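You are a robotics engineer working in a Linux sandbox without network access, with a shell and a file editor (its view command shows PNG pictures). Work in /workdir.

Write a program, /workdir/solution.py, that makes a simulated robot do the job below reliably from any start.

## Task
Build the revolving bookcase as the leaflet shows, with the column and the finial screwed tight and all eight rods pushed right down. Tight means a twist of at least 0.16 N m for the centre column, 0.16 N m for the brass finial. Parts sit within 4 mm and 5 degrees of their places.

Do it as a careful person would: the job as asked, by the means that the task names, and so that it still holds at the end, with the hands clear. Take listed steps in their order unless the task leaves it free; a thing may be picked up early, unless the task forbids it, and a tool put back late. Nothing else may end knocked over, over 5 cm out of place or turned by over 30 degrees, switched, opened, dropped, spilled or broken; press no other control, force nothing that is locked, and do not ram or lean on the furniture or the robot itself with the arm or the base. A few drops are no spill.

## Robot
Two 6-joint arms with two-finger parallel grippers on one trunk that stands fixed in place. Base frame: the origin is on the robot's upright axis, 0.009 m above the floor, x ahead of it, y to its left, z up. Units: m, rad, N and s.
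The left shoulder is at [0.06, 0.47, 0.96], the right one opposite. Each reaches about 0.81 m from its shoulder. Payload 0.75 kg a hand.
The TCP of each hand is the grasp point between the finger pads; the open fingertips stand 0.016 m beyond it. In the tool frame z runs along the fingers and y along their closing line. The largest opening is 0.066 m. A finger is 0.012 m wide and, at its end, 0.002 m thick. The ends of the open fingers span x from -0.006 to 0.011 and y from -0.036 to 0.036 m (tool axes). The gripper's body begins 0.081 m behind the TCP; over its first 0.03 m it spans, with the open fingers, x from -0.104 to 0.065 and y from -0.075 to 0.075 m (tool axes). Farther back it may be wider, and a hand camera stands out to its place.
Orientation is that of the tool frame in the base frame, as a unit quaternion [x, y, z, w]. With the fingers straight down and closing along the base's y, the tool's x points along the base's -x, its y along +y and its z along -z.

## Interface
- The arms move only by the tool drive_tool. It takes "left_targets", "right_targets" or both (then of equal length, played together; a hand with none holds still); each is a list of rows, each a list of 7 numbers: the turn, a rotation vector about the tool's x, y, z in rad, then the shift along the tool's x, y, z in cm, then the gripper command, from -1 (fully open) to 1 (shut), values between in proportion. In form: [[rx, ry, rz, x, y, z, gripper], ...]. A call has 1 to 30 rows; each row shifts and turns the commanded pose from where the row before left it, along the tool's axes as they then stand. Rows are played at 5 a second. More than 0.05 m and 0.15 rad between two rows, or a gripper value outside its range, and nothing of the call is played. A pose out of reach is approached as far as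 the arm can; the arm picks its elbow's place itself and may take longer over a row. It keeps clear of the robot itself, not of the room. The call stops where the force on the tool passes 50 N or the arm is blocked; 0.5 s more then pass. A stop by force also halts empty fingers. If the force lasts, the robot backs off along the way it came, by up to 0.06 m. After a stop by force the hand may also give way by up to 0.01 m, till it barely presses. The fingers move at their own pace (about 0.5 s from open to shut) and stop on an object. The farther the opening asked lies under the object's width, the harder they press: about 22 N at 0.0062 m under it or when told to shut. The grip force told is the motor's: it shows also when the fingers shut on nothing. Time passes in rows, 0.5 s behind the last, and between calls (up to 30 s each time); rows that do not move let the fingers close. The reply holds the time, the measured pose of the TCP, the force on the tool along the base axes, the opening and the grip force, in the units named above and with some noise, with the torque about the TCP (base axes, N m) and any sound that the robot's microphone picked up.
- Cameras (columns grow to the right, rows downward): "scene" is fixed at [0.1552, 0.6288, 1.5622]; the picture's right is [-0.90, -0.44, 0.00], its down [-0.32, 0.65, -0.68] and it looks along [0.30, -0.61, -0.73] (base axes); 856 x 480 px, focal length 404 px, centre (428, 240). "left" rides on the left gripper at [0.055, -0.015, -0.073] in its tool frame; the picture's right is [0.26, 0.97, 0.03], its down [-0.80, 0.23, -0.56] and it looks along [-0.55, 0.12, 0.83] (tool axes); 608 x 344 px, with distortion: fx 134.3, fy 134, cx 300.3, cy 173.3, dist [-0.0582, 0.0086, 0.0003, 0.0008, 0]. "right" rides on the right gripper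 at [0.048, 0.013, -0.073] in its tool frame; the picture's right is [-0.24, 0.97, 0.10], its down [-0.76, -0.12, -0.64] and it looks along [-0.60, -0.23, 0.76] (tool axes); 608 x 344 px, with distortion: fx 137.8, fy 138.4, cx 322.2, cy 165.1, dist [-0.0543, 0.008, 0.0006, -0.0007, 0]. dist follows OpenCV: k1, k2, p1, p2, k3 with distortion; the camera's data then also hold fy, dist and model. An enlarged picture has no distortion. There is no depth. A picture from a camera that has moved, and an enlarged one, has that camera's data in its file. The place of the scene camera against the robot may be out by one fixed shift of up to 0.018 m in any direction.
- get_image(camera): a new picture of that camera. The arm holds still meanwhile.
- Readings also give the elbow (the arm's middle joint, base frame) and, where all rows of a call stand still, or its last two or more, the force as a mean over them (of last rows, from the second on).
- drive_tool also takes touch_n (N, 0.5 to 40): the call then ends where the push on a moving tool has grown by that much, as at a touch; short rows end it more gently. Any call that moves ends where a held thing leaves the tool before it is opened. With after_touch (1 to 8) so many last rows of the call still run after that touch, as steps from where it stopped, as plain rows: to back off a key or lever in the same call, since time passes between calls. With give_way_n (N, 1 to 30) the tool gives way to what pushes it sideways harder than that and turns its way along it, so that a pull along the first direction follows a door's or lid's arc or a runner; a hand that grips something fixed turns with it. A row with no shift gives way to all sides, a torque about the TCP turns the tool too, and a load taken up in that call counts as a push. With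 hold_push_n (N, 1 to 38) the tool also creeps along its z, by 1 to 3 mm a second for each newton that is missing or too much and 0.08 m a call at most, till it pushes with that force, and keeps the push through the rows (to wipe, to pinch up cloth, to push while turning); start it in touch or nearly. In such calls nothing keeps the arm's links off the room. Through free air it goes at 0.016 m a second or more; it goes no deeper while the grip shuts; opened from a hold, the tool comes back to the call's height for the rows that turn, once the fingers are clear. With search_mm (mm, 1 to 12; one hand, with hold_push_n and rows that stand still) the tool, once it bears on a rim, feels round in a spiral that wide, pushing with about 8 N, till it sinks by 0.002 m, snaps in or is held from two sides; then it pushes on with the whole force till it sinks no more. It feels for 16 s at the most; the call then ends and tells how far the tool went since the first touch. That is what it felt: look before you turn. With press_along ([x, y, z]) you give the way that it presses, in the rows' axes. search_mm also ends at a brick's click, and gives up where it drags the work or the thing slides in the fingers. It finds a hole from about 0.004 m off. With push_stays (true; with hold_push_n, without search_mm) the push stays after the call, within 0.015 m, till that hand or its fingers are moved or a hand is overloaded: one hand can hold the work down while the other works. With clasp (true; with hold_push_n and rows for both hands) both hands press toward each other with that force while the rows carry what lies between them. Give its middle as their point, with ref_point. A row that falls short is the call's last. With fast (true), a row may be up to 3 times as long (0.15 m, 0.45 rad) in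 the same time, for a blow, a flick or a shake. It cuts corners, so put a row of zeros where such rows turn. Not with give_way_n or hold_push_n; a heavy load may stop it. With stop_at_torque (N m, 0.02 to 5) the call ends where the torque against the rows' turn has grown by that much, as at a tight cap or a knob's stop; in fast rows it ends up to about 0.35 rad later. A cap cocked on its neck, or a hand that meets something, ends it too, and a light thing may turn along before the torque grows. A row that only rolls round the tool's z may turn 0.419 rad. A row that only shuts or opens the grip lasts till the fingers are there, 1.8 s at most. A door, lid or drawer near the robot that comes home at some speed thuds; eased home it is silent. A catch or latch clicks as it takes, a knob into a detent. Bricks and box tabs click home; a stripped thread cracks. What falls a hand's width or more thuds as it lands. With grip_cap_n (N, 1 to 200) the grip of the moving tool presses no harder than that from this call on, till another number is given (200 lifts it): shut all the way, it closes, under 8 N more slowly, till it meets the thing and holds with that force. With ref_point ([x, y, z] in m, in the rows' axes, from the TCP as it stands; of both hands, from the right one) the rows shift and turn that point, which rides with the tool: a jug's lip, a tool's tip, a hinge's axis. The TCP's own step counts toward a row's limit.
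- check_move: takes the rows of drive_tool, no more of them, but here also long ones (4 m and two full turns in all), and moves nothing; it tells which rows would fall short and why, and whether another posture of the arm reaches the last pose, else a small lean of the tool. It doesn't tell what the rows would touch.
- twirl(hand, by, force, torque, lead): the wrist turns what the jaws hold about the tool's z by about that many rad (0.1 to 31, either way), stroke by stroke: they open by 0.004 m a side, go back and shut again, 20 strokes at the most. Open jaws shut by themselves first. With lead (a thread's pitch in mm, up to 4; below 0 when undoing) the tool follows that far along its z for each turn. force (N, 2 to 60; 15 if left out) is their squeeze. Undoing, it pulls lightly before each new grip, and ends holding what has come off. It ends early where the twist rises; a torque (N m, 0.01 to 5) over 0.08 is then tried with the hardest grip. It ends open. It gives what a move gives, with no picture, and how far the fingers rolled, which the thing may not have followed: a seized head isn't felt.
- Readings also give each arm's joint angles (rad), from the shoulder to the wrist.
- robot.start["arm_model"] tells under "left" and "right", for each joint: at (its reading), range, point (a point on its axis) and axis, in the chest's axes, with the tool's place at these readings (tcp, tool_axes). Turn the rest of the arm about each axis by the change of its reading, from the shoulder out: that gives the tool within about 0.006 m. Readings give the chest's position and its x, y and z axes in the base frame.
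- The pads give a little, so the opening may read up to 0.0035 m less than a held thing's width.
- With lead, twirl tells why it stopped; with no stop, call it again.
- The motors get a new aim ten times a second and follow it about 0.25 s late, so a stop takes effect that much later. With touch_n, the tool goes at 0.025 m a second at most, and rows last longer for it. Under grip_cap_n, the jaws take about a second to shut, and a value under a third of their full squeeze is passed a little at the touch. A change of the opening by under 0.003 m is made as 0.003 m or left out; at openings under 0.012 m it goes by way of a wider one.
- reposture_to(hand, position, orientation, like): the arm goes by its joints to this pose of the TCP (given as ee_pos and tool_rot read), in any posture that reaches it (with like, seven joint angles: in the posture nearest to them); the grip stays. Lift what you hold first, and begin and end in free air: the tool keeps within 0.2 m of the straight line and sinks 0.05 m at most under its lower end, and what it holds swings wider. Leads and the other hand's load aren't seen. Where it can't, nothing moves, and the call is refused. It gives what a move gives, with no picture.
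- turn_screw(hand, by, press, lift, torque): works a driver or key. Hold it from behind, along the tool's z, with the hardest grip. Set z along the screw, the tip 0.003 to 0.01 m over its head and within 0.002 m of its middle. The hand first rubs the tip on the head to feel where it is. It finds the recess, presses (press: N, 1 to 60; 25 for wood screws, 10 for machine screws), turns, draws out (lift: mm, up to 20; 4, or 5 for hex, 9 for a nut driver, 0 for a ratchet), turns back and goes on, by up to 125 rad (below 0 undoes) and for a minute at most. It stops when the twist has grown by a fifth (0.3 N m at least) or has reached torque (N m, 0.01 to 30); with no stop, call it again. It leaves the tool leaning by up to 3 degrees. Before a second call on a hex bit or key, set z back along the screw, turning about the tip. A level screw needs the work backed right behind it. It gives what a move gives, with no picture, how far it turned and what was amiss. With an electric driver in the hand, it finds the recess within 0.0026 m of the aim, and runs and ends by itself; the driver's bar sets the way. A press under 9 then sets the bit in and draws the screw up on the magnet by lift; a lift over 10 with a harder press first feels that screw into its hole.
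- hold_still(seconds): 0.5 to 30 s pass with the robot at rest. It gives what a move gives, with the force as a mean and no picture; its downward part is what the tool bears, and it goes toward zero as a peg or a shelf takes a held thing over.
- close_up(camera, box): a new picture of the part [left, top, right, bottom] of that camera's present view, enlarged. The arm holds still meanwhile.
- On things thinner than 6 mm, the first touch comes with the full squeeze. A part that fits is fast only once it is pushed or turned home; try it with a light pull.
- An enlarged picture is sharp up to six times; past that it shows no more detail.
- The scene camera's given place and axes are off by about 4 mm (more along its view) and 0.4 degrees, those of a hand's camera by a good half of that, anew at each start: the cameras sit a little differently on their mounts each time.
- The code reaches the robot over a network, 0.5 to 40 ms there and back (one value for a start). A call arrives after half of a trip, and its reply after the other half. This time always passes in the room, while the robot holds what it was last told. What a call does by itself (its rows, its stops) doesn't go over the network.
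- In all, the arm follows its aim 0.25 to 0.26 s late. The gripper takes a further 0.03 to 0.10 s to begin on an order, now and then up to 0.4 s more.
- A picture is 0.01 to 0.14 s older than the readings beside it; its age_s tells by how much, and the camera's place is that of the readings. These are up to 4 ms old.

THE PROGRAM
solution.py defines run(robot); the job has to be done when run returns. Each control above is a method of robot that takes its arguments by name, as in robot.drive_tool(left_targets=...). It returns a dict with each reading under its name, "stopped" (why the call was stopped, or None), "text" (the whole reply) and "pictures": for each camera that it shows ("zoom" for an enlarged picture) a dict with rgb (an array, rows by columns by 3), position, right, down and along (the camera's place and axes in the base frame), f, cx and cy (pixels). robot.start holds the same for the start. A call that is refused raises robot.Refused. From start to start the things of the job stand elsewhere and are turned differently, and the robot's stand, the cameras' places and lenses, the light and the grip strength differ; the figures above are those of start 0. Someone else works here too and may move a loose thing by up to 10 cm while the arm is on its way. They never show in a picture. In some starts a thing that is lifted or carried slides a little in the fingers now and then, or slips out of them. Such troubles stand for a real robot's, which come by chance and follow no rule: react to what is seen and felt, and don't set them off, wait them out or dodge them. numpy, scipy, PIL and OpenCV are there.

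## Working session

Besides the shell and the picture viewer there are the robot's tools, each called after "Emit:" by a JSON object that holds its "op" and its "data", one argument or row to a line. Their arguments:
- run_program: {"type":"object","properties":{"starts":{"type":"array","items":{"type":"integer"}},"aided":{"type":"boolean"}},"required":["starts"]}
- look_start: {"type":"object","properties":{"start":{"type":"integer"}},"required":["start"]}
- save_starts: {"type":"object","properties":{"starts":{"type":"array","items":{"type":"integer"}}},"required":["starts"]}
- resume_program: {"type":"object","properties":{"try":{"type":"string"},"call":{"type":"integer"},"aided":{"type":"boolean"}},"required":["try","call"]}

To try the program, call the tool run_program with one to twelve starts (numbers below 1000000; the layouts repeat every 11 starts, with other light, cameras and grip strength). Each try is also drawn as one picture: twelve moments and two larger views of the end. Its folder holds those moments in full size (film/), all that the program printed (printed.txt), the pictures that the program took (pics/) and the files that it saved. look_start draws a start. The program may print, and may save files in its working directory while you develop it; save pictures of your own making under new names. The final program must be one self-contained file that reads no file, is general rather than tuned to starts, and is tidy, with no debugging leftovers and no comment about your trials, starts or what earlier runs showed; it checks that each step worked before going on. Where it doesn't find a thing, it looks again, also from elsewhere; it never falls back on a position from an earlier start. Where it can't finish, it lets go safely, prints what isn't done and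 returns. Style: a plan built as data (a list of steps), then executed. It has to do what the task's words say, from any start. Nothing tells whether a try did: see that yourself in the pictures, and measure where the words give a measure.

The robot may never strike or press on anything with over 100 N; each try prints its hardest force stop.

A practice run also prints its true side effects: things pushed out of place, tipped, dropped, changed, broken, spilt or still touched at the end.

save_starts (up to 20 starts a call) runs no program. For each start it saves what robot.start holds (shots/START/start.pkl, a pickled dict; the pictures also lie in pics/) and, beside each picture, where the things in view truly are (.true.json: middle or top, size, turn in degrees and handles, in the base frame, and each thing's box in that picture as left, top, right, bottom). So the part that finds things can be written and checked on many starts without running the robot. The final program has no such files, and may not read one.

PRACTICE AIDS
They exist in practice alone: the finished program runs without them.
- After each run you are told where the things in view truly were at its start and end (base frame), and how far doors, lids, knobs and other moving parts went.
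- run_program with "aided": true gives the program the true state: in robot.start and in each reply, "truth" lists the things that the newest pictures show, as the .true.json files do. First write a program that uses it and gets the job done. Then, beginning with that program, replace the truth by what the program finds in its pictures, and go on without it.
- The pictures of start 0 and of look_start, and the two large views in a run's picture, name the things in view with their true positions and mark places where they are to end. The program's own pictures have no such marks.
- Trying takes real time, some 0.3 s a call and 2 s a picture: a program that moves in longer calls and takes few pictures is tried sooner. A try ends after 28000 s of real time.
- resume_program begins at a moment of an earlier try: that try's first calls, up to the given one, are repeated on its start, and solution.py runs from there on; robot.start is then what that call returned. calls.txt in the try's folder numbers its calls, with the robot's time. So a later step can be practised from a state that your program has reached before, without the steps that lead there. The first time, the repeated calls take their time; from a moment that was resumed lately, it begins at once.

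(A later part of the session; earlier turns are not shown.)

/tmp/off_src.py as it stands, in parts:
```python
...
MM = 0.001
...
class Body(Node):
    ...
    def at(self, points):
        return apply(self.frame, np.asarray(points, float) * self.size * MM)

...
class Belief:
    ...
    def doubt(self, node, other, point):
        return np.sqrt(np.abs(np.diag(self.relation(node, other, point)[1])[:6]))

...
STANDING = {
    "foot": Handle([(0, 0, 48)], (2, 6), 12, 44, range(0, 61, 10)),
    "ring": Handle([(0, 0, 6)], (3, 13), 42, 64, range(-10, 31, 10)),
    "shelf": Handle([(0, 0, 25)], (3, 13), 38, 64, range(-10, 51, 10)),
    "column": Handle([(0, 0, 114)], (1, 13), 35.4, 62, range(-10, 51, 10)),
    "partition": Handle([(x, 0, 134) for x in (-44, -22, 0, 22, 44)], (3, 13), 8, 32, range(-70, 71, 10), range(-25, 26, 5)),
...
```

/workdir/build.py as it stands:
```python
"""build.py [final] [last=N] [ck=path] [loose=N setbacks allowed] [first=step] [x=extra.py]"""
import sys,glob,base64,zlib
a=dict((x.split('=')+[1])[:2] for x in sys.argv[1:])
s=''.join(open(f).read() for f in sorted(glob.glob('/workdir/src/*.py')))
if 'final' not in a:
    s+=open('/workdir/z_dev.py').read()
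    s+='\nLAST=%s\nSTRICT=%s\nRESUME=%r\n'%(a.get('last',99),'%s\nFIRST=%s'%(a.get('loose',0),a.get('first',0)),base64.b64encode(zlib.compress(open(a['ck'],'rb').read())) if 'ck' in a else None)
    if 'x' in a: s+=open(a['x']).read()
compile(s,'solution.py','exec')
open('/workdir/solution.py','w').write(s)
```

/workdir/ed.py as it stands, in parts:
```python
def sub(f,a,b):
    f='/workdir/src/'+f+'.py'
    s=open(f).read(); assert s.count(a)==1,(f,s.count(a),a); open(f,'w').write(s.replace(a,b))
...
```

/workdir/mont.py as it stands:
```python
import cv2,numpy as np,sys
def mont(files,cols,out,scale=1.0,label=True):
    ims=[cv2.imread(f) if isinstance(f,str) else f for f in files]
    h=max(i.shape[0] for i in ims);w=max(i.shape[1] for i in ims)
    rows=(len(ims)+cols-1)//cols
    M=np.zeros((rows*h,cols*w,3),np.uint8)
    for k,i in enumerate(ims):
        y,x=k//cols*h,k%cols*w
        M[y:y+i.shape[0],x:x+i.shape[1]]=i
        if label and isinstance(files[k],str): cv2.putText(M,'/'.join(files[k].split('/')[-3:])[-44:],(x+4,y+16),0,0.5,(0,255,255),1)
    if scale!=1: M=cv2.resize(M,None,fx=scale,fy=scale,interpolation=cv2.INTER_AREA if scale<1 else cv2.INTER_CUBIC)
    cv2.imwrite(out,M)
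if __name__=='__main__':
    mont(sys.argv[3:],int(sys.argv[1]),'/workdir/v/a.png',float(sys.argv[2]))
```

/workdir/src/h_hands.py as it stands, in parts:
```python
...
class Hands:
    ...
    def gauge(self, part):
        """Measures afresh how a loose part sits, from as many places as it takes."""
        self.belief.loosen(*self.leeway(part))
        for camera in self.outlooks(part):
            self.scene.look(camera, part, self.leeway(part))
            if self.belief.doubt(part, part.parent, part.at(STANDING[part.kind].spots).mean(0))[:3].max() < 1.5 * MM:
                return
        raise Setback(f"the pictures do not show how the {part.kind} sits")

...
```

```bash
cd /workdir && cat src/e_arm.py src/g_plan.py && cat z_dev.py
```

```text
# ---------------------------------------------------------------- cameras and arms

PLAY = np.array([2.7, 19, 6, 2, 4, 3.5]) * 1e-3
STIFFNESS = np.array([200.0, 300, 230, 80, 100, 20])
STRAIN = np.array([2.8, 8.5, 6.0])
SHOULDER, ROLL = np.eye(6)[[1, 5]]
WIDEST = 66 * MM
TREMOR = spread(0.2, 0.05)
FINGER_BALLS = MM * np.array([(3, 2, 11, 5.5), (2, 6, 0, 8), (1, 10, -14, 12), (-8, 13, -31, 12), (8, 13, -31, 12),
                              (-15, 16, -50, 13), (16, 16, -50, 13), (0, 16, -66, 16)])
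HAND_BALLS = MM * np.array([(0, y, -91, 22) for y in (-57, -28, 0, 28, 57)]
                           + [(-88, 0, -117, 32), (-40, 0, -112, 28), (0, 0, -125, 33), (0, 0, -165, 42), (0, 0, -200, 40)])


class Setback(Exception):
    """Something went wrong that another try may mend."""


def picture_frame(picture):
    return pose(picture["position"], squared_up([picture["right"], picture["down"], picture["along"]]))


class Camera(Node):
    def __init__(self, name, picture, offset, parent=None):
        super().__init__(offset, parent)
        self.name, self.gains = name, colour_cast(picture["rgb"])
        self.f, self.centre = float(picture["f"]), np.array([picture["cx"], picture["cy"]], float)
        self.size, self.barrel = np.array(picture["rgb"].shape[1::-1]), picture.get("dist", (0, 0))[:2]

    def pixels(self, points):
        local = apply(inverse(self.frame), points)
        flat = local[:, :2] / np.maximum(local[:, 2:], np.linalg.norm(local[:, :2], axis=1, keepdims=True) / 3)
        square = (flat ** 2).sum(1, keepdims=True)
        return self.centre + self.f * flat * (1 + self.barrel[0] * square + self.barrel[1] * square ** 2)

    def box(self, points, margin):
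        """The part of the picture that holds the points with a margin in metres, or None."""
        padded = (np.asarray(points)[:, None] + margin * np.r_[np.eye(3), -np.eye(3)]).reshape(-1, 3)
        pixels = self.pixels(padded).clip(np.maximum(self.centre - 1.3 * self.f, 0), np.minimum(self.centre + 1.3 * self.f, self.size))
        if np.ptp(pixels, axis=0).min() < 2:
            return None
        half = np.maximum(np.ptp(pixels, axis=0), self.size / 6) / 2
        middle = np.clip((pixels.min(0) + pixels.max(0)) / 2, half, self.size - half)
        return [int(round(v)) for v in (*(middle - half), *(middle + half))]


class Arm:
    """Drives one arm. Its joints are soft and trail their aim, so every aim leads by the play and the sag."""

    def __init__(self, robot, name, belief):
        self.robot, self.name, self.belief = robot, name, belief
        self.side = 1 if name == "left" else -1
        self.shoulder = np.array([0.06, 0.47 * self.side, 0.96])
        self.nominal = Linkage(self.shoulder)
        self.linkage = belief.add(Linkage(self.shoulder), np.r_[0.015, 0.012, 0.012, 0.04, 0.035, 0.05, spread(5, [0.3, 0.3, 0])])
        self.tool = belief.add(Node(np.eye(4), self.linkage), TREMOR)
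        picture = robot.start["pictures"][name]
        read = pose(robot.start[name + "_ee_pos"], Rotation.from_quat(robot.start[name + "_tool_rot"]).as_matrix())
        self.mount = inverse(read) @ picture_frame(picture)
        self.camera = belief.add(Camera(name, picture, self.mount, self.tool), spread(2.5, 0.3))
        self.gaze = self.mount[:3, :3] @ unit([0, -min(0.55, 95 / self.camera.f), 1])
        self.read(robot.start)
        self.aim, self.opening, self.load = self.joints, WIDEST, None

    @property
    def joints(self):
        return self.linkage.joints

    def read(self, reply):
        axes = Rotation.from_quat(reply[self.name + "_tool_rot"]).as_matrix()
        self.read_pose(pose(reply[self.name + "_ee_pos"], axes))
        self.width = float(reply[self.name + "_gripper_width"])
        self.force = np.array(reply.get(self.name + "_mean force", reply[self.name + "_ft_force"]), float)
        self.torque = np.array(reply[self.name + "_wrist_torque"], float)
        self.tool.offset = np.eye(4)
        self.belief.reset(self.tool, TREMOR)

    def read_pose(self, frame):
        joints = self.nominal.solve(frame)
        if np.isfinite(joints).all():
            self.linkage.read(joints)

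    def balls(self, joints, opening):
        """Middles and radii of spheres that cover the arm, fingers first, for rows of joints."""
        elbow, _, tool = self.linkage.chain(joints)
        one = FINGER_BALLS + [0, opening / 2, 0, 0]
        hand = np.vstack([one, one * [1, -1, 1, 1], HAND_BALLS, np.r_[self.mount[:3, 3] - 6 * MM * EZ, 15 * MM]])
        middles = np.einsum("nij,mj->nmi", tool[:, :3, :3], hand[:, :3]) + tool[:, None, :3, 3]
        wrist, share = tool[:, :3, 3] - HAND_LENGTH * tool[:, :3, 2], np.arange(6)[:, None] / 6
        links = [elbow[:, None] + share * (end - elbow)[:, None] for end in (wrist, self.shoulder)]
        return np.concatenate([middles] + links, 1), np.r_[hand[:, 3], np.full(12, 0.042)]

    def bodies(self):
        """The arm as shapes that hide things from a camera; the hand comes first."""
        tool, elbow = self.tool.frame, self.linkage.chain(self.joints)[0]
        wrist = apply(tool, -HAND_LENGTH * EZ)
        return [Body("finger", tool @ pose(EY * self.width / 2)), Body("thumb", tool @ pose(-EY * self.width / 2)), Body("palm", tool),
                Body("link", pose(wrist, swing(EZ, unit(elbow - wrist)))), Body("link", pose(self.shoulder - 0.3 * EZ)),
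                Body("link", pose(self.shoulder, swing(EZ, unit(elbow - self.shoulder))))]

    @property
    def levers(self):
        """How the tool shifts for each joint's turn."""
        return self.linkage.jacobian(self.joints, self.tool.place)[:3]

    @property
    def push(self):
        """The force with which the tool bears down, as the shoulder feels it."""
        return self.levers[:, 1] @ self.force / self.levers[2, 1]

    def follow(self, path, trust=0.6, stride=6 * MM):
        """Passes through rows of joints. Where they come to rest tells, as far as trusted, where the aim really lies."""
        if not np.isfinite(path).all():
            raise Setback("a pose is out of reach")
        firm = np.maximum(1 - 3e-3 / PLAY, 0)
        lead = np.clip((self.aim - self.joints) / PLAY, -firm, firm)
        start, before, aims = self.joints, self.joints, []
        for joints in path:
            moving = np.abs(joints - before) > 0.5e-3
            lead, before = np.where(moving, np.sign(joints - before), lead), np.where(moving, joints, before)
            aims += [start + lead * PLAY] * (not aims) + [joints + lead * PLAY]
        self.send(aims + aims[-1:] * 2, stride)
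        slack = np.where((self.joints - start) * lead > 1.5e-3, lead, np.clip((self.aim - self.joints) / PLAY, -1, 1))
        self.aim = self.aim + trust * (self.joints + slack * PLAY - self.aim)

    def send(self, aims, stride=6 * MM, sway=0.145):
        rows, frame = [], self.nominal.forward(self.aim)
        for aim in aims:
            self.aim = np.clip(aim, JOINT_RANGE[0] - [0.1, 0.1, 0.14, 0.1, 0.1, 0.06], JOINT_RANGE[1] + 0.04)
            step = gap(self.nominal.forward(self.aim), frame)
            count = 1 + int(max(norm(step[:3]) / stride, norm(step[3:]) / sway))
            for _ in range(count):
                shift, spin = (step / count).reshape(2, 3) @ frame[:3, :3]
                rows.append([float(v) for v in (*spin, *(100 * shift), np.clip(1 - 2 * self.opening / WIDEST, -1, 1))])
                frame = nudged(frame, step / count)
        for first in range(0, len(rows), 30):
            try:
                reply = self.robot.drive_tool(**{self.name + "_targets": rows[first:first + 30]})
                self.read(reply)
            except self.robot.Refused as refusal:
                reply = {"stopped": str(refusal) or "the move was refused"}
            if reply["stopped"]:
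                self.aim = self.joints
                raise Setback(reply["stopped"])

    def glide(self, goal, pace=5 * MM, free=True):
        """Moves the tool along a straight line."""
        start = self.tool.frame
        step = gap(goal, start)
        count = 1 + int(max(norm(step[:3]), 0.15 * norm(step[3:])) / pace)
        self.follow(self.linkage.solve(np.array([nudged(start, step * k / count) for k in range(1, count + 1)])), 0.6 * free)

    def miss(self, goal, point=None):
        """How far a point that rides with the tool is from where the goal would have it."""
        point = self.tool.place if point is None else point
        return apply(goal @ inverse(self.tool.frame), point) - point

    def yields(self):
        """Gives way, and tells so, if the joints bear more than friction and a carried part explain."""
        torques = np.r_[self.force, self.torque] @ self.linkage.jacobian(self.joints, self.tool.place)
        strained = (np.abs(torques[:3]) > STRAIN).any()
        if strained:
            self.ease()
        return strained

    def settle(self, goal, tolerance=2 * MM, rider=None):
        """Glides to a pose in free air and corrects until the tool, or a node that rides on it, is there."""
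        for attempt in range(6):
            self.glide(goal)
            if self.yields():
                raise Setback("the hand met something")
            if norm(self.miss(goal, rider and rider.place) * [1, 1, 0.5]) < tolerance * (1 + 0.15 * attempt):
                return

    def trim(self, rider, target, drop=0.0, tolerance=0.35 * MM):
        """Leaves the wrist still and lines a rider up so that the shoulder alone drops it onto the target."""
        for attempt in range(14):
            levers = self.linkage.jacobian(self.joints, rider.place)[:3, :3]
            turns = np.linalg.solve(levers, target + drop * levers[:, 1] / levers[2, 1] - rider.place)
            errors = np.abs(turns) * np.linalg.norm(levers - np.outer(levers[:, 1], levers[2] / levers[2, 1]), axis=0)
            wanted = errors > tolerance * (1 + 0.08 * attempt)
            rise = rider.place[2] + wanted[2] * turns[2] * levers[2, 2] - target[2] - drop
            wanted[1], turns[1] = abs(rise) > 1.5 * MM + 0.2 * drop, -rise / levers[2, 1]
            if not wanted.any() or self.yields():
                return
            self.follow([self.joints + np.r_[turns * wanted, 0, 0, 0]])

    def sink(self, goal, force=8.0, swinging=False):
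        """Goes down to a pose in short stages, or by the shoulder alone to its height; tells whether nothing stopped it."""
        calm, height = self.push, self.tool.place[2]
        while self.tool.place[2] > goal[2, 3] + 0.5 * MM:
            give = self.levers[2, 1] ** 2 / STIFFNESS[1]
            if self.push > calm + force or self.tool.place[2] - height > 12 * MM + 1.5 * force * give:
                return False
            height -= np.clip(self.tool.place[2] - goal[2, 3], 3 * give, (5 if swinging else 8) * give)
            if swinging:
                self.follow([self.joints + SHOULDER * (height - self.tool.place[2]) / self.levers[2, 1]], 0, 2 * MM)
            else:
                self.glide(shifted(goal, (height - goal[2, 3]) * EZ), 3 * MM, free=False)
        return True

    def press(self, force, roll=0.0):
        """Bears straight down, or pulls up, on something fixed, and then rolls the hand."""
        torques = -force * self.levers[2] * [0, 1, 1, 0, 0, 0]
        aim = self.joints + np.sign(torques) * PLAY + torques / STIFFNESS
        self.send([aim] + [aim + roll * ROLL] * 2, 3 * MM, 0.06)

    def ease(self):
        """Takes all strain off the joints."""
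        self.send([self.joints] * 2)

    def jaws(self, opening):
        self.opening = opening
        self.send([self.aim] * 4)


# ---------------------------------------------------------------- getting around things

def awkwardness(joints):
    """A cost for rows of joints: infinite out of range, high near the limits."""
    room = np.nan_to_num(np.minimum(joints - JOINT_RANGE[0], JOINT_RANGE[1] - joints), nan=-1)
    joints = np.nan_to_num(joints)
    cost = (ramp(room, np.array([0.3, 0.15, 0.45, 0.6, 0.4, 0.15]) + [0, 0, 0, 0, -0.2, 0.3], 0) ** 2).sum(-1)
    return np.where((room < 0).any(-1), np.inf, cost + 0.15 * joints[..., 3] ** 2 + 0.04 * joints[..., 5] ** 2)


class Pilot:
    """Finds free poses and paths for the arms."""

    def __init__(self, scene):
        self.scene, self.random = scene, np.random.default_rng(1)

    def room(self, points, radii, *without):
        """The least gap between each row of spheres and the table, the platform and the parts."""
        others = [part for part in self.scene.parts if part not in without] + [self.scene.plinth]
        return np.minimum(gaps(points, radii, others), (points[..., 2] - radii).min(1) - self.scene.height)

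    def clearance(self, arm, joints, opening):
        """The least gap between the arm, with what it holds, and anything else, for each row of joints."""
        points, radii = arm.balls(joints, opening)
        if arm.load:
            tool, cargo = arm.linkage.forward(joints), skin_of(arm.load, arm.load.offset)
            points = np.concatenate([points, np.einsum("nij,mj->nmi", tool[:, :3, :3], cargo) + tool[:, None, :3, 3]], 1)
            radii = np.r_[radii, np.zeros(len(cargo))]
        other = self.scene.other(arm)
        tips = (np.linalg.norm(points - apply(other.tool.frame, -0.03 * EZ), axis=-1) - radii).min(1) - 0.065
        return np.min([tips, gaps(points, radii, other.bodies()[2:]), self.room(points, radii, arm.load)], axis=0)

    def elbow_room(self, arm, joints, opening, part):
        """The least gap for an arm whose fingers are around a part and may come close to its neighbours."""
        points, radii = arm.balls(joints, opening)
        fingers = np.arange(len(radii)) < 2 * len(FINGER_BALLS)
        return np.minimum(gaps(points[:, ~fingers], radii[~fingers], [part]), self.room(points, radii - 6 * MM * fingers, part))

    def path(self, arm, goal, detours):
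        """Joints along a path round the shoulder. Each detour is a share of the way, a height, a pull inward and a lean."""
        start, last = arm.tool.frame, arm.linkage.solve(goal)
        first, final = ((bearing(f[:3, 3] - arm.shoulder), norm((f[:3, 3] - arm.shoulder)[:2]), f[2, 3]) for f in (start, goal))
        rough = (last - arm.joints) @ [1, 0, 0, 0, 0, -1]
        twist = rough + wrap(twist_of(goal[:3, :3] @ start[:3, :3].T) - rough)
        tipping = turn_of(turn(-twist * EZ) @ goal[:3, :3] @ start[:3, :3].T)
        knots = np.array([(first[0] + share * (final[0] - first[0]), first[1] + share * (final[1] - first[1]) - pull, height, share, lean)
                          for share, height, pull, lean in [(0, first[2], 0, 0), *detours, (1, final[2], 0, 0)]])
        weights = [max(first[1], final[1]), 1, 1, 0.25 * np.hypot(twist, norm(tipping)), 0.25]
        rows = np.concatenate([np.linspace(a, b, int(np.ceil(norm((b - a) * weights) / 0.018)) + 1)[1:]
                               for a, b in zip(knots, knots[1:])] + [knots[-1:]])
        angle, radius, height, share, lean = rows.T
< truncated lines 270-307 >
...elf.path(arm, goal, list(zip(shares, np.interp(shares, (0, 1), heights) + rise, pull - 0.04, lean)))
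            if most_lean and (count > 150 or not arm.load):
                knots = ends[[0, 0, 1, 1]]
                knots[1:3] += self.random.random() * self.random.uniform([-0.3, -0.9, -0.5, -0.3, -0.5, -0.3], [0.3, 0, 0.7, 0.3, 0.5, 0.3], (2, 6))
                yield np.concatenate([np.linspace(a, b, 2 + int(norm((b - a) * [30, 30, 25, 12, 12, 8])))[1:] for a, b in zip(knots, knots[1:])])

    def above(self, arm, rise):
        """The tool's pose raised by so much; also drawn back, where empty fingers reach in from the side or the reach calls for it."""
        tool = arm.tool.frame
        ways = [(0.7, 0, 1)] * bool(tool[2, 2] > -0.7 and not arm.load) + [*itertools.product((1, 0.7, 0.4), (0, 8 * MM), (0, 0.7)), (0, 0, 0)]
        goals = shifted(tool, np.array(ways) @ [rise * EZ, unit(level(arm.shoulder - tool[:3, 3])), -rise * level(tool[:3, 2])])
        return goals[np.argmax(np.r_[np.isfinite(awkwardness(arm.linkage.solve(goals[:-1]))), True])]

    def park(self, arm):
        """Draws the arm in over the robot's platform, where it hides least from the scene camera."""
        scene = self.scene
        spots = np.array([[x, y, scene.height] for x in (0.24, 0.34, 0.5) for y in np.arange(-0.55, 0.5, 0.05)])
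        angles = -arm.side * np.array([85, 100, 115, 130]) * DEG
        goals = pose(arm.shoulder + 0.24 * rotations(2, angles)[..., 0] + 0.06 * EZ, attitude(angles))
        self.travel(arm, goals[np.argmin(self.hiding(arm, arm.linkage.solve(goals), spots) + 0.03 * np.abs(angles))])

    def hiding(self, arm, joints, spots):
        """The share of the spots that each row of joints hides from the scene camera."""
        points, radii = arm.balls(joints, WIDEST)
        eye = self.scene.camera.place
        along = (points - eye) @ unit(spots - eye).T
        return (((points - eye) ** 2).sum(-1)[..., None] - along ** 2 < (radii[:, None] + 0.01) ** 2).any(1).mean(1)

    def gaze_poses(self, arm, point, distances, leans, rolls=(-0.6, 0.6)):
        """Random tool poses from which the hand's camera sees a point past the fingers, and their joints."""
        towards = bearing(point - arm.shoulder) + self.random.uniform(-1.1, 1.1, 1500)
        distance, lean, roll = (self.random.uniform(*span, 1500) for span in (distances, leans, rolls))
        axes = attitude(towards, lean, roll)
        goals = pose(point - distance[:, None] * (axes @ arm.gaze) - axes @ arm.mount[:3, 3], axes)
        joints = arm.linkage.solve(goals)
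        usable = np.isfinite(awkwardness(joints)) & (np.linalg.norm(goals[:, :2, 3] - arm.shoulder[:2], axis=1) > 0.2)
        return goals[usable], joints[usable]

    def face(self, arm, points, goals, joints, cost, without=(), margin=35 * MM):
        """Goes to the cheapest of the poses that is free and shows the points."""
        screens = [part for part in self.scene.parts if part not in without]
        screens += [self.scene.plinth] + [body for other in self.scene.arms if other is not arm for body in other.bodies()]
        eyes = (goals @ arm.mount)[:, :3, 3]
        blind = [cast_rays(point, unit(eyes - point), screens)[0] < np.linalg.norm(eyes - point, axis=1) for point in points]
        order = np.argsort(cost + awkwardness(joints) + 6 * np.mean(blind, axis=0))[:150]
        for index in order[self.clearance(arm, joints[order], WIDEST) > margin][:3]:
            try:
                arm.opening = WIDEST
                return self.travel(arm, goals[index], max(25 * MM, 0.7 * margin))
            except Setback as setback:
                if "path" not in str(setback):
                    raise
        raise Setback("no place to look from")

    def inspect(self, arm, part, distances=(0.18, 0.3), leans=(0.1, 0.9), rolls=(-0.6, 0.6), margin=35 * MM):
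        goals, joints = self.gaze_poses(arm, part.ball()[0], distances, leans, rolls)
        self.face(arm, part.corners()[::3], goals, joints, self.random.random(len(goals)), [part], margin)

    def watch(self, arm, points, without, berth):
        """Stands back by a berth on the arm's own side, with the points in sight of both its camera and the scene camera."""
        middle = points.mean(0)
        goals, joints = self.gaze_poses(arm, middle, (0.32, 0.56), (0.6, 1.45))
        aside = arm.side * (goals[:, 1, 3] - middle[1])
        around = np.concatenate([points + 0.06 * heading(angle) for angle in (0, 2, 4)])
        cost = 2 * self.hiding(arm, joints, around) + 40 * np.maximum(berth - aside, 0) + away(goals[:, :3, 3], middle) + 2 * goals[:, 2, 3]
        self.face(arm, points, goals, joints, cost, without, 50 * MM)

    def overlook(self, arm, spot):
        goals, joints = self.gaze_poses(arm, spot, (0.36, 0.46), (0, 0.8))
        self.face(arm, spot[None], goals, joints, -10 * goals[:, 2, 3])


# ================================================================ development only
import pickle, time, traceback, os, base64, zlib, io
np.set_printoptions(precision=1, suppress=True, linewidth=220, legacy='1.25')
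class D: setbacks = 0; calls = 0; t = 0; log = None; data = []; view = None; im = None; last = None; hist = []; quiet = None
class Abort(BaseException): pass
def log(*a):
    print('[%d]' % D.calls, *a, file=D.log); D.log.flush()
class Pk(pickle.Pickler):
    def persistent_id(s, o):
        if isinstance(o, type) and globals().get(o.__name__) is o and o.__name__ not in ('Rotation', 'ConvexHull'): return o.__name__
        if type(o) is list:
            for k, v in SHAPES.items():
                if v is o: return 'SHAPES[%r]' % k
class Upk(pickle.Unpickler):
    def persistent_load(s, n): return eval(n)
def checkpoint(i, job):
    with open('ck%04d.pkl' % D.calls, 'wb') as f: Pk(f).dump((i, D.calls, job))
def mm(v): return np.round(np.asarray(v) * 1000, 1)
class Proxy:
    def __getattr__(s, n):
        if n.startswith('__'): raise AttributeError(n)
        f = getattr(D.robot, n)
        if n in ('start', 'Refused'): return f
        def g(**k):
            D.calls += 1
            r = f(**k); D.t = r.get('time', D.t)
            if n not in ('close_up', 'get_image'):
                D.last = r
                std = ('ee_pos', 'tool_rot', 'ft_force', 'mean force', 'wrist_torque', 'gripper_width', 'grasp_force', 'joint angles', '_elbow', 'chest', 'joints allow', 'time:')
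                x = [l for l in r['text'].split('\n') if l and not any(q in l for q in std)]
                if x or n != 'drive_tool': log('  !', n, {a: b for a, b in k.items() if 'targets' not in a}, x)
            return r
        return g
def wrapm(cls, name, before=None, after=None):
    f = getattr(cls, name)
    def g(s, *a, **k):
        c = before(s, *a, **k) if before else None
        r = f(s, *a, **k)
        if after: after(s, r, c, *a, **k)
        return r
    setattr(cls, name, g)
def _obs(s, r, c, view, part, leeway=None):
    if view is None: return log('   obs', part.kind, 'out of sight')
    d = gap(part.frame, c)
    with open('obs.pkl', 'ab') as f: Pk(f).dump(dict(n=D.calls, k=view.k, cam=view.camera.name, gains=view.camera.gains, frame=view.frame, f=view.f, part=part.twin(part.frame), on=getattr(part.parent, 'kind', 'table' if part.parent is s.table else 'hand'), cov=s.belief.sighting(part, view.camera)[1], r=r, screens=[(b.kind, b.frame.astype('f4'), b.size) for b in s.screens(view.camera, part)]))
    log('   obs', view.camera.name, part.kind, 'hidden' if r is None else '%.2f' % r, ' '.join('(%.2f n%d s%.1f)' % x for x in D.hist), mm(d[:3]), d[3:] / DEG)
    if D.view is not view: D.view, D.im = view, np.clip(view.rgb, 0, 255).astype(np.uint8)[:, :, ::-1].copy()
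    e = Edges(view, part, s.screens(view.camera, part), 7)
    for p, kd in zip(e.pixels, e.kind):
        cv2.circle(D.im, tuple(int(x) for x in np.round(p * 16)), 14, [(0, 255, 0), (0, 255, 160), (255, 255, 0), (255, 0, 255)][int(kd)] if (r or 0) >= TRUSTED else (0, 0, 255), -1, cv2.LINE_AA, 4)
    cv2.putText(D.im, str(D.calls), (4, 18), 0, 0.6, (0, 255, 255), 2)
    cv2.imwrite('o%04d.jpg' % D.calls, D.im, [1, 85])
D.k = 0
wrapm(View, '__init__', lambda s, *a: (setattr(s, 'k', D.k), setattr(D, 'k', D.k + 1)))
def _pre(s, view, part, leeway=None):
    D.hist = []; return part.frame.copy()
wrapm(Scene, 'observe', _pre, _obs)
wrapm(Scene, 'fit', None, lambda s, r, c, *a: D.hist.append((r.support, r.count, r.surprise)))
wrapm(Scene, 'search', None, lambda s, r, c, b, *a, **k: log(' search', b.kind, r and ('%.2f' % r.support, mm(r.found.place), round(r.found.yaw / DEG), round(tilt(r.found.frame) / DEG), round(r.found.size, 3))))
wrapm(Arm, 'send', lambda s, *a, **k: s.aim.copy(), lambda s, r, c, *a, **k: D.data.append(dict(n=D.calls, h=s.name, before=c, aim=s.aim.copy(), q=s.joints.copy(), f=s.force, tq=D.last[s.name + '_wrist_torque'], w=s.width, load=s.load and s.load.kind)))
wrapm(Arm, 'glide', None, lambda s, r, c, goal, *a, **k: D.quiet is None and log('  glide', s.name, mm(goal[:3, 3]), 'miss', mm(s.miss(goal, s.load and s.load.place)), gap(goal, s.tool.frame)[3:] / DEG, 'F', s.force, 'w', mm(s.width), '' if k.get('free', True) else 'contact'))
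wrapm(Arm, 'trim', lambda *a, **k: D.calls, lambda s, r, c, rider, target, *a, **k: log('  trim', D.calls - c, 'off', mm(rider.place - target)))
wrapm(Arm, 'sink', lambda s, *a, **k: (setattr(D, 'quiet', []), s.push), lambda s, r, c, goal, *a, **k: (log('  sink', r, k, 'miss', mm(s.miss(goal, s.load and s.load.place)), 'push %.0f' % c[1], [round(x) for x in D.quiet], 'F', s.force), setattr(D, 'quiet', None)))
wrapm(Arm, 'follow', None, lambda s, *a, **k: D.quiet is not None and D.quiet.append(s.push))
wrapm(Arm, 'jaws', lambda s, *a, **k: s.tool.place, lambda s, r, c, *a, **k: log('  jaws', s.name, mm(s.width), 'moved', mm(s.tool.place - c), 'F', s.force))
wrapm(Pilot, 'travel', lambda *a, **k: time.process_time(), lambda s, r, c, arm, goal, *a, **k: log(' travel', arm.name, mm(goal[:3, 3]), 'miss', mm(arm.miss(goal)), 'q', np.round(arm.joints / DEG), 'cpu %.1f' % (time.process_time() - c)))
wrapm(Hands, 'seize', lambda s, part, r: log(' take', part.kind, mm(part.place), r.arm.name, round(r.cost, 2), 'dir', np.round(100 * r.hold[:3, 2]), mm(r.hold[:3, 3])))
wrapm(Hands, 'revolve', lambda s, parts, a: log(' revolve %.0f' % (a / DEG)))
wrapm(Arm, 'press', lambda s, *a, **k: s.tool.place, lambda s, r, c, *a, **k: log('  press', np.array(a), 'moved', mm(s.tool.place - c), 'F', s.force, 'twist', s.torque[2]))
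wrapm(Arm, 'yields', lambda s: s.force, lambda s, r, c: r and log('  YIELDS', c))
wrapm(Hands, 'release', lambda s, move, goal, *a: log('  release at', mm(move.arm.load.place - goal.place), 'tilt %.1f' % (tilt(move.arm.load.frame) / DEG)))
wrapm(Hands, 'examine', None, lambda s, r, c, p: log('  examined', p.kind, mm(p.offset[:3, 3] / p.size), 'tilt %.1f' % (tilt(p.frame) / DEG)))
def upgrade(job):
    job.__dict__.setdefault('wanted', None)
    for a in job.scene.arms: a.__dict__.setdefault('torque', np.zeros(3))
    if not hasattr(job.hands, 'posts'):
        job.hands.posts = {}; job.hands.focus = None if job.hands.site is None else (job.hands.site + np.outer([0.06, 0.22], EZ), job.scene.parts)
    job.__dict__.setdefault('berth', None); job.hands.__dict__.setdefault('lost', None)
    if job.hands.focus and len(job.hands.focus) == 2: job.hands.focus += (0.3,)
    if not hasattr(job.scene, 'mapped'):
        m = np.zeros(FINE_GRID.shape[:2], bool)
        if job.bare is not None: m[np.rint((job.bare[:, 1] + .8) / .004).astype(int), np.rint((job.bare[:, 0] - .17) / .004).astype(int)] = 1
        job.scene.mapped = grown(m, 8)
def state(job):
    log('STATE size %.4f table %.1f' % (job.belief.size, 1000 * job.scene.height), 'site', job.site is not None and mm(job.site))
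    for p in job.scene.parts:
        log('  part', p.kind, mm(p.place), 'yaw %.1f tilt %.1f' % (p.yaw / DEG, tilt(p.frame) / DEG), 'on', getattr(p.parent, 'kind', '-'), mm(p.offset[:3, 3] / job.belief.size))
def traced(i, step):
    def act(job, *a):
        log('STEP', i, step.title, 't %.0f cpu %.0f' % (D.t, time.process_time())); D.job = job
        checkpoint(i, job)
        try: return step.action(job, *a)
        except Setback as e:
            log('SETBACK', e, ' <- '.join(f.name for f in traceback.extract_tb(e.__traceback__)[::-1] if f.name != 'g'))
            checkpoint(i, job)
            D.setbacks += 1
            if D.setbacks > STRICT: raise Abort(str(e))
            raise
        except Exception:
            log('BUG', traceback.format_exc()); checkpoint(i, job); raise
    return step._replace(action=act)
_run, _Job = run, Job
def run(robot):
    global PLAN
    D.robot, D.log, first = robot, open('log.txt', 'w'), 0
    if RESUME:
        first, D.calls, job = Upk(io.BytesIO(zlib.decompress(base64.b64decode(RESUME)))).load()
        Job.__init__ = lambda s, r: s.__dict__.update(job.__dict__)
        D.job = job; upgrade(job)
    if FIRST: first = FIRST
    if 'extra' in globals() or LAST < 99: Job.stand_down = lambda s: 0
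    PLAN = [traced(i, s) for i, s in enumerate(PLAN)][first:LAST]
    try:
        _run(Proxy())
        if 'extra' in globals(): extra(D.job)
    except (Exception, Abort) as e:
        log(traceback.format_exc()); print('FAILED', repr(e))
    finally:
        checkpoint(first + len(PLAN), D.job) if not os.path.exists('ck%04d.pkl' % D.calls) else 0
        state(D.job); pickle.dump(D.data, open('data.pkl', 'wb')); log('END t %.0f cpu %.0f' % (D.t, time.process_time()))
wrapm(Hands, 'right', lambda s, part: (lambda r: log(' right', mm(part.place), r.arm.name, round(r.cost, 2), 'dir', np.round(100 * (part.frame @ r.hold)[:3, 2]), mm(r.hold[:3, 3]), 'q', np.round(r.arm.linkage.solve(part.frame @ r.hold) / DEG)))(s.flank(part)))
wrapm(Hands, 'gauge', None, lambda s, r, c, p: log('  gauged', p.kind, mm(p.offset[:3, 3] / p.size), 'tilt %.1f' % (tilt(p.offset) / DEG)))
wrapm(Hands, 'shortfall', None, lambda s, r, c, *a: log('  shortfall', mm(r)))
wrapm(Hands, 'review', None, lambda s, r, c, *a: len(s.boards) > 1 and log('  skew %.1f' % (D.job.skew / DEG)))
_recover = Job.recover
def _rec(job):
    try: _recover(job)
    except Exception as e:
        log('SETBACK in recover' if isinstance(e, Setback) else 'BUG ' + traceback.format_exc(), e, ' <- '.join(f.name for f in traceback.extract_tb(e.__traceback__)[::-1] if f.name != 'g'))
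        D.setbacks += 3
        if D.setbacks > STRICT: raise Abort(str(e))
        raise
Job.recover = _rec
def _sk(s, sought, tiles, *a, **k):
    if k.get('fallen'):
        with open('seek%04d.pkl' % D.calls, 'wb') as f: Pk(f).dump((D.job, sought, [(v.k, v.camera.name, v.frame, v.f, c) for v, c in tiles]))
    return time.process_time()
wrapm(Scene, 'search', _sk, lambda s, r, c, *a, **k: k and log(' search cpu %.0f' % (time.process_time() - c)))
wrapm(Job, 'relay', lambda s, part, *a: log(' relay', part.kind))
wrapm(Job, 'stow', lambda s, part, *a: log(' stow', part.kind))
```

```bash
cd /workdir && cat ed.py && python3 - <<'E'
from ed import *
sub('h_hands','''            if self.belief.doubt(part, part.parent, part.at(STANDING[part.kind].spots).mean(0))[:3].max() < 1.5 * MM:
''','''            spot = part.at(STANDING[part.kind].spots).mean(0)
            if any(self.belief.doubt(part, other, spot)[:3].max() < 1.5 * MM for other in (part.parent, camera)):
''')
E
python3 build.py last=7 loose=6 x=xe.py && cat l.sh o.sh
```

```text
def sub(f,a,b):
    f='/workdir/src/'+f+'.py'
    s=open(f).read(); assert s.count(a)==1,(f,s.count(a),a); open(f,'w').write(s.replace(a,b))
def method(f,name,text):
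    """replace def/class `name` (with its indentation) by text"""
    import re
    f='/workdir/src/'+f+'.py';s=open(f).read()
    m=list(re.finditer(r'^( *)(def|class) '+name+r'\b',s,re.M));assert len(m)==1,(name,len(m));m=m[0]
    e=re.compile(r'\n+(?= {0,%d}\S)'%len(m.group(1))).search(s,m.end())
    open(f,'w').write(s[:m.start()]+text.strip('\n')+(s[e.start():] if e else '\n'))
#!/bin/bash
# l.sh RUNDIR FROM TO [grep -E pattern]
awk -v a=$2 -v b=$3 '/^\[/{n=substr($1,2)+0; if(n>=a&&n<=b&&$2!="part"&&$2!="Traceback")print}' runs/$1/log.txt | grep -E "${4:-.}" | sed -E 's/ +/ /g; s/\[ /[/g; s/ \]/]/g; s/-0\.([] ])/0\1/g; s/\.([] ])/\1/g; s/ \[0 0 0\]//g; s/([^0-9])0\.([0-9])/\1.\2/g' | sed -E 's/([0-9])\.\./\1./g' | cut -c1-170
#!/bin/bash
# o.sh RUNDIR COLS SCALE n n n...
d=runs/$1; c=$2; s=$3; shift 3; rm -f v/a.png
python3 mont.py $c $s $(for n in "$@"; do printf "$d/o%04d.jpg " $n; done)
```

Emit:
{"op": "run_program", "data": {
  "starts": [104,109]
}}

```text
start 104: the program ran to its end; ended at 354 s after 198 calls; force stops 0; side effects: rv column is still touched; picture: runs/031_start104/film.png
truly, at the start (base frame, m): bookcase foot middle [0.541, -0.154, 0.789], turned -99.0 degrees; bearing ring middle [0.383, -0.139, 0.751], turned -19.0 degrees; grooved shelf middle [0.367, 0.204, 0.766], turned -79.0 degrees; partition middle [0.597, 0.195, 0.83], turned -109.0 degrees; partition middle [0.641, 0.18, 0.83], turned -109.0 degrees; partition middle [0.553, 0.068, 0.83], turned -109.0 degrees; partition middle [0.597, 0.053, 0.83], turned -109.0 degrees; top board middle [0.391, -0.406, 0.76], turned -84.0 degrees; gallery rod middle [0.558, -0.291, 0.843], turned -96.0 degrees; gallery rod middle [0.602, -0.296, 0.843],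 turned -96.0 degrees; gallery rod middle [0.556, -0.338, 0.843], turned -96.0 degrees; gallery rod middle [0.597, -0.345, 0.843], turned -96.0 degrees; gallery rod middle [0.551, -0.389, 0.843], turned -96.0 degrees; gallery rod middle [0.592, -0.392, 0.843], turned -96.0 degrees; gallery rod middle [0.546, -0.434, 0.843], turned -96.0 degrees; gallery rod middle [0.588, -0.438, 0.843], turned -96.0 degrees
truly, at the end (base frame, m): bookcase foot middle [0.541, -0.154, 0.789], turned -99.0 degrees; bearing ring middle [0.383, -0.139, 0.751], turned -19.0 degrees; grooved shelf middle [0.391, 0.225, 0.766], turned -98.0 degrees; partition middle [0.597, 0.195, 0.83], turned -109.0 degrees; partition middle [0.641, 0.18, 0.83], turned -109.0 degrees; partition middle [0.553, 0.068, 0.83], turned -109.0 degrees; partition middle [0.597, 0.053, 0.83], turned -109.0 degrees; top board middle [0.391, -0.406, 0.76], turned -84.0 degrees; gallery rod middle [0.558, -0.291, 0.843], turned -96.0 degrees; gallery rod middle [0.602, -0.296, 0.843], turned -96.0 degrees; gallery rod middle [0.556, -0.338, 0.843], turned -96.0 degrees; gallery rod middle [0.597, -0.345, 0.843], turned -96.0 degrees; gallery rod middle [0.551, -0.389, 0.843], turned -96.0 degrees; gallery rod middle [0.592, -0.392, 0.843], turned -96.0 degrees; gallery rod middle [0.546, -0.434, 0.843], turned -96.0 degrees; gallery rod middle [0.588, -0.438, 0.843], turned -96.0 degrees
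make room: test drop
make room: the column is not as it was in the fingers
make room: the column is not as it was in the fingers
make room: test drop
make room: the column is not as it was in the fingers
make room: the column is not as it was in the fingers
FAILED Abort('the column is not as it was in the fingers')

start 109: the program ran to its end; ended at 583 s after 272 calls; force stops 0; side effects: none; picture: runs/031_start109/film.png
truly, at the start (base frame, m): bookcase foot middle [0.534, -0.046, 0.774], turned 46.0 degrees; bearing ring middle [0.254, 0.04, 0.735], turned 62.0 degrees; grooved shelf middle [0.373, 0.274, 0.75], turned -76.0 degrees; partition middle [0.563, 0.374, 0.816], turned -93.0 degrees; partition middle [0.61, 0.372, 0.816], turned -93.0 degrees; partition middle [0.556, 0.236, 0.816], turned -93.0 degrees; partition middle [0.604, 0.233, 0.816], turned -93.0 degrees; top board middle [0.366, -0.375, 0.744], turned -101.0 degrees; gallery rod middle [0.539, -0.246, 0.83], turned -85.0 degrees; gallery rod middle [0.585, -0.243, 0.83], turned -85.0 degrees; gallery rod middle [0.543, -0.296, 0.83], turned -85.0 degrees; gallery rod middle [0.589, -0.292, 0.83], turned -85.0 degrees; gallery rod middle [0.547, -0.345, 0.83], turned -85.0 degrees; gallery rod middle [0.593, -0.342, 0.83], turned -85.0 degrees; gallery rod middle [0.552, -0.395, 0.83], turned -85.0 degrees; gallery rod middle [0.597, -0.391, 0.83], turned -85.0 degrees
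truly, at the end (base frame, m): bookcase foot middle [0.534, -0.046, 0.774], turned 46.0 degrees; bearing ring middle [0.254, 0.04, 0.735], turned 62.0 degrees; grooved shelf middle [0.373, 0.274, 0.75], turned -76.0 degrees; partition middle [0.563, 0.374, 0.816], turned -93.0 degrees; partition middle [0.61, 0.372, 0.816], turned -93.0 degrees; partition middle [0.556, 0.236, 0.816], turned -93.0 degrees; partition middle [0.604, 0.233, 0.816], turned -93.0 degrees; top board middle [0.366, -0.375, 0.744], turned -101.0 degrees; gallery rod middle [0.539, -0.246, 0.83], turned -85.0 degrees; gallery rod middle [0.585, -0.243, 0.83], turned -85.0 degrees; gallery rod middle [0.543, -0.296, 0.83], turned -85.0 degrees; gallery rod middle [0.589, -0.292, 0.83], turned -85.0 degrees; gallery rod middle [0.547, -0.345, 0.83], turned -85.0 degrees; gallery rod middle [0.593, -0.342, 0.83], turned -85.0 degrees; gallery rod middle [0.552, -0.395, 0.83], turned -85.0 degrees; gallery rod middle [0.597, -0.391, 0.83], turned -85.0 degrees
make room: test drop
make room: the finial is nowhere to be seen
FAILED Abort('the finial is nowhere to be seen')
```

```bash
cd /workdir && ./l.sh 031_start104 0 300 'STEP|SETB|BUG|DROP|RESULT|relay|stow|take|release|gauged|search|jaws' | tail -50; echo; ./l.sh 031_start109 0 300 'STEP|SETB|BUG|DROP|RESULT|relay|stow|take|release|gauged|search' | tail -30
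```

```text
[0] STEP 0 find the parts t 0 cpu 0
[10] search shelf ('.92', array([357.5, 211.4, 738]), 11, 0, .96)
[11] search top ('1.00', array([384.1, -400.9, 738.1]), 6, 0, .96)
[12] search rack ('.99', array([589 , 128 , 738.1]), 71, 0, .962)
[13] search stand ('.91', array([567.5, -361.4, 738.1]), 84, 0, .948)
[14] search foot ('.98', array([534.2, -149.9, 738.1]), 0, 0, .961)
[15] search column ('.96', array([387.6, -90.2, 755.2]), -172, 90, .956)
[16] search ring ('.90', array([376.3, -135.2, 738.1]), 0, 0, .956)
[17] search finial ('.94', array([287 , -202.1, 738.1]), 0, 0, .98)
[17] STEP 1 calibrate the arms t 21 cpu 12
[90] STEP 2 find the hidden parts t 154 cpu 15
[120] STEP 3 make room t 189 cpu 17
[120] take shelf [359.6 208.8 745.1] left .09 dir [0 0 -100] [2.6 -1.5 37.1]
[130] jaws left 36.5 moved [0 .1 0] F [-2 1.8 .2]
[135] DROP shelf [383.2 228.6 785.5]
[136] jaws left 50.5 moved [.7 .5 0] F [-2 1.2 -.7]
[137] jaws left .0 moved [0 -.3 .2] F [-1.3 .7 .4]
[137] SETBACK test drop _f <- travel <- set_down <- make_room <- act
[139] jaws left 22.0 moved [.4 .4 0] F [1.2 -.9 -.8]
[144] search shelf ('.93', array([380.6, 230.6, 751.4]), 172, 0, .957)
[144] search cpu 2
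[145] gauged shelf [397.2 236.3 3] tilt .2
[145] STEP 3 make room t 242 cpu 27
[145] take column [388.1 -89.3 761.9] left 2.19 dir [0 -87 -50] [0 8.4 72.7]
[155] jaws left 28.9 moved [.3 -.3 .2] F [-2.3 2.3 5.4]
[165] SETBACK the column is not as it was in the fingers sight <- set_down <- make_room <- act
[167] STEP 3 make room t 290 cpu 36
[172] SETBACK the column is not as it was in the fingers sight <- set_down <- make_room <- act
[174] STEP 3 make room t 303 cpu 44
[175] DROP column [351.1 399.2 780.4]
[176] jaws left 42.9 moved [-.3 -.7 0] F [-3.3 .7 .8]
[177] jaws left 33.4 moved [.1 -.1 0] F [-3 .3 1.1]
[177] SETBACK test drop _f <- travel <- set_down <- make_room <- act
[179] STEP 3 make room t 319 cpu 52
[184] SETBACK the column is not as it was in the fingers sight <- set_down <- make_room <- act
[186] STEP 3 make room t 332 cpu 60
[191] SETBACK the column is not as it was in the fingers sight <- set_down <- make_room <- act
[193] STEP 3 make room t 345 cpu 68
[198] SETBACK the column is not as it was in the fingers sight <- set_down <- make_room <- act

[191] search finial None
[191] search cpu 13
[195] search finial None
[195] search cpu 6
[201] search finial None
[201] search cpu 5
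[209] search finial None
[209] search cpu 6
[217] search finial None
[217] search cpu 6
[222] search finial None
[222] search cpu 13
[222] SETBACK in recover the finial is nowhere to be seen seek <- trace <- recover <- _rec
[229] search finial None
[229] search cpu 2
[233] search finial None
[233] search cpu 6
[239] search finial None
[239] search cpu 13
[246] search finial None
[246] search cpu 6
[252] search finial None
[252] search cpu 6
[260] search finial None
[260] search cpu 6
[267] search finial None
[267] search cpu 6
[272] search finial None
[272] search cpu 13
[272] SETBACK in recover the finial is nowhere to be seen seek <- trace <- recover <- _rec
```

```bash
cd /workdir && ./l.sh 031_start104 145 178 | head -60; ./l.sh 031_start109 100 185 'STEP|SETB|BUG|DROP|take|jaws|travel' | tail -20; ./o.sh 031_start104 3 0.6 158 159 162 163 164 165
```

```text
[145] obs left shelf .96 (.96 n272 s.6) [.3 -2.3 1.4] [-.1 -.1 .1]
[145] gauged shelf [397.2 236.3 3] tilt .2
[145] STEP 3 make room t 242 cpu 27
[145] take column [388.1 -89.3 761.9] left 2.19 dir [0 -87 -50] [0 8.4 72.7]
[147] travel left [377 -17.5 820.3] miss [5.1 -1.5 11.8] q [-52 40 83 -28 30 49] cpu .0
[148] obs left column .77 (.77 n167 s2.2) [-.3 .3 0]
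[149] glide left [376.7 -17.2 805.3] miss [1.3 -.3 1.6] [-.4 -.3 .2] F [-.1 .5 1.3] w 58.1 
[150] obs left column .69 (.69 n170 s1.6) (.66 n175 s1.2) [-.1 0 0]
[151] glide left [376.5 -17.2 774.3] miss [0 1.1 -1.1] [.1 -.1 .1] F [.6 -.9 1.2] w 58.1 
[152] obs left column .48 (.48 n227 s3.0) (.49 n227 s.9)
[153] obs scene column .97 (.97 n65 s1.3) [.1 0 0]
[154] trim 1 off [.7 -.1 -.3]
[155] jaws left 28.9 moved [.3 -.3 .2] F [-2.3 2.3 5.4]
[156] glide left [377.7 -17.6 820.3] miss [1.6 -1.7 8.9] [-.7 -.5 -.1] F [.5 -.9 -3.6] w 28.9 
[157] glide left [377.7 -17.6 820.3] miss [.6 .2 1.9] [0 -.3 .1] F [1.4 -2.5 -3.4] w 28.9 
[158] obs left column .38 (.38 n200 s1.0) (.38 n200 s.5)
[159] obs scene column .98 (.98 n70 s1.1) [1.2 -.1 -1.1] [1.1 .1 .9]
[161] travel left [358.2 400.1 852.4] miss [1.9 3.6 .6] q [-8 40 89 -12 105 -4] cpu .1
[162] obs left column .35 (.35 n206 s1.5) (.32 n212 s1.5)
[163] obs scene column hidden (.00 n26 s.0) (.00 n27 s.0)
[164] obs left column .35 (.35 n206 s1.5) (.30 n212 s1.0)
[165] obs scene column hidden (.00 n26 s.0) (.02 n26 s.2)
[165] SETBACK the column is not as it was in the fingers sight <- set_down <- make_room <- act
[167] glide left [357.1 395.8 866.1] miss [-1.6 1.6 2.4] [.6 .5 .1] F [1.4 -.2 -3.3] w 28.9 
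[167] STEP 3 make room t 290 cpu 36
[168] travel left [358.2 400.1 852.4] miss [.5 -.2 -.9] q [-8 40 89 -11 105 -5] cpu .0
[169] obs left column .33 (.33 n203 s1.3) (.31 n210 s1.6)
[170] obs scene column hidden (.00 n22 s.0) (.00 n22 s.0)
[171] obs left column .34 (.34 n203 s1.3) (.31 n207 s1.0)
[172] obs scene column hidden (.00 n21 s.0) (.00 n21 s.0)
[172] SETBACK the column is not as it was in the fingers sight <- set_down <- make_room <- act
[174] glide left [358 400.4 868.2] miss [1.1 .2 2.1] [-.1 -.5 0] F [.2 -.1 -3.2] w 28.9 
[174] STEP 3 make room t 303 cpu 44
[175] DROP column [351.1 399.2 780.4]
[176] jaws left 42.9 moved [-.3 -.7 0] F [-3.3 .7 .8]
[177] jaws left 33.4 moved [.1 -.1 0] F [-3 .3 1.1]
[177] SETBACK test drop _f <- travel <- set_down <- make_room <- act
[120] STEP 3 make room t 190 cpu 16
[120] take column [323.3 81.1 747.4] left 3.68 dir [0 -100 0] [0 8 76.3]
[122] travel left [344.3 7.7 805.4] miss [1.4 -5 6.9] q [-60 50 63 3 67 14] cpu .0
[135] jaws left 29.8 moved [-.1 -.1 .1] F [-.3 .5 -.3]
[141] travel left [432.5 468.9 841.2] miss [2.3 6.6 7.2] q [22 57 87 -55 110 149] cpu .1
[151] jaws left 57.8 moved F [-.2 -.2 -.7]
[153] take finial [301 -150.1 729.5] left 3.24 dir [13 -48 -87] [-1.5 5.4 18.7]
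[156] travel left [299.6 -144.6 798.2] miss [-3.8 -7.8 17.7] q [-69 58 53 0 39 8] cpu .0
[166] jaws left 28.8 moved [0 .2 0] F [-.3 .2 4.5]
[171] DROP finial [584.3 413.4 920.6]
[172] jaws left 42.8 moved [-.1 .1 .9] F [3.7 -.3 -1.2]
[173] jaws left .0 moved [.1 .3 .5] F [3.6 -.2 -.8]
[173] SETBACK test drop _f <- travel <- set_down <- make_room <- act
[175] jaws left 22.1 moved [.1 .3 .1] F [1.2 .1 -.6]
[178] travel left [18.3 233.6 1020] miss [-1.3 -.7 4.3] q [-102 -20 120 5 80 -4] cpu .0
[182] travel left [523 487.7 1096.2] miss [-3.1 0 12.2] q [3 21 56 -4 98 67] cpu .0
```

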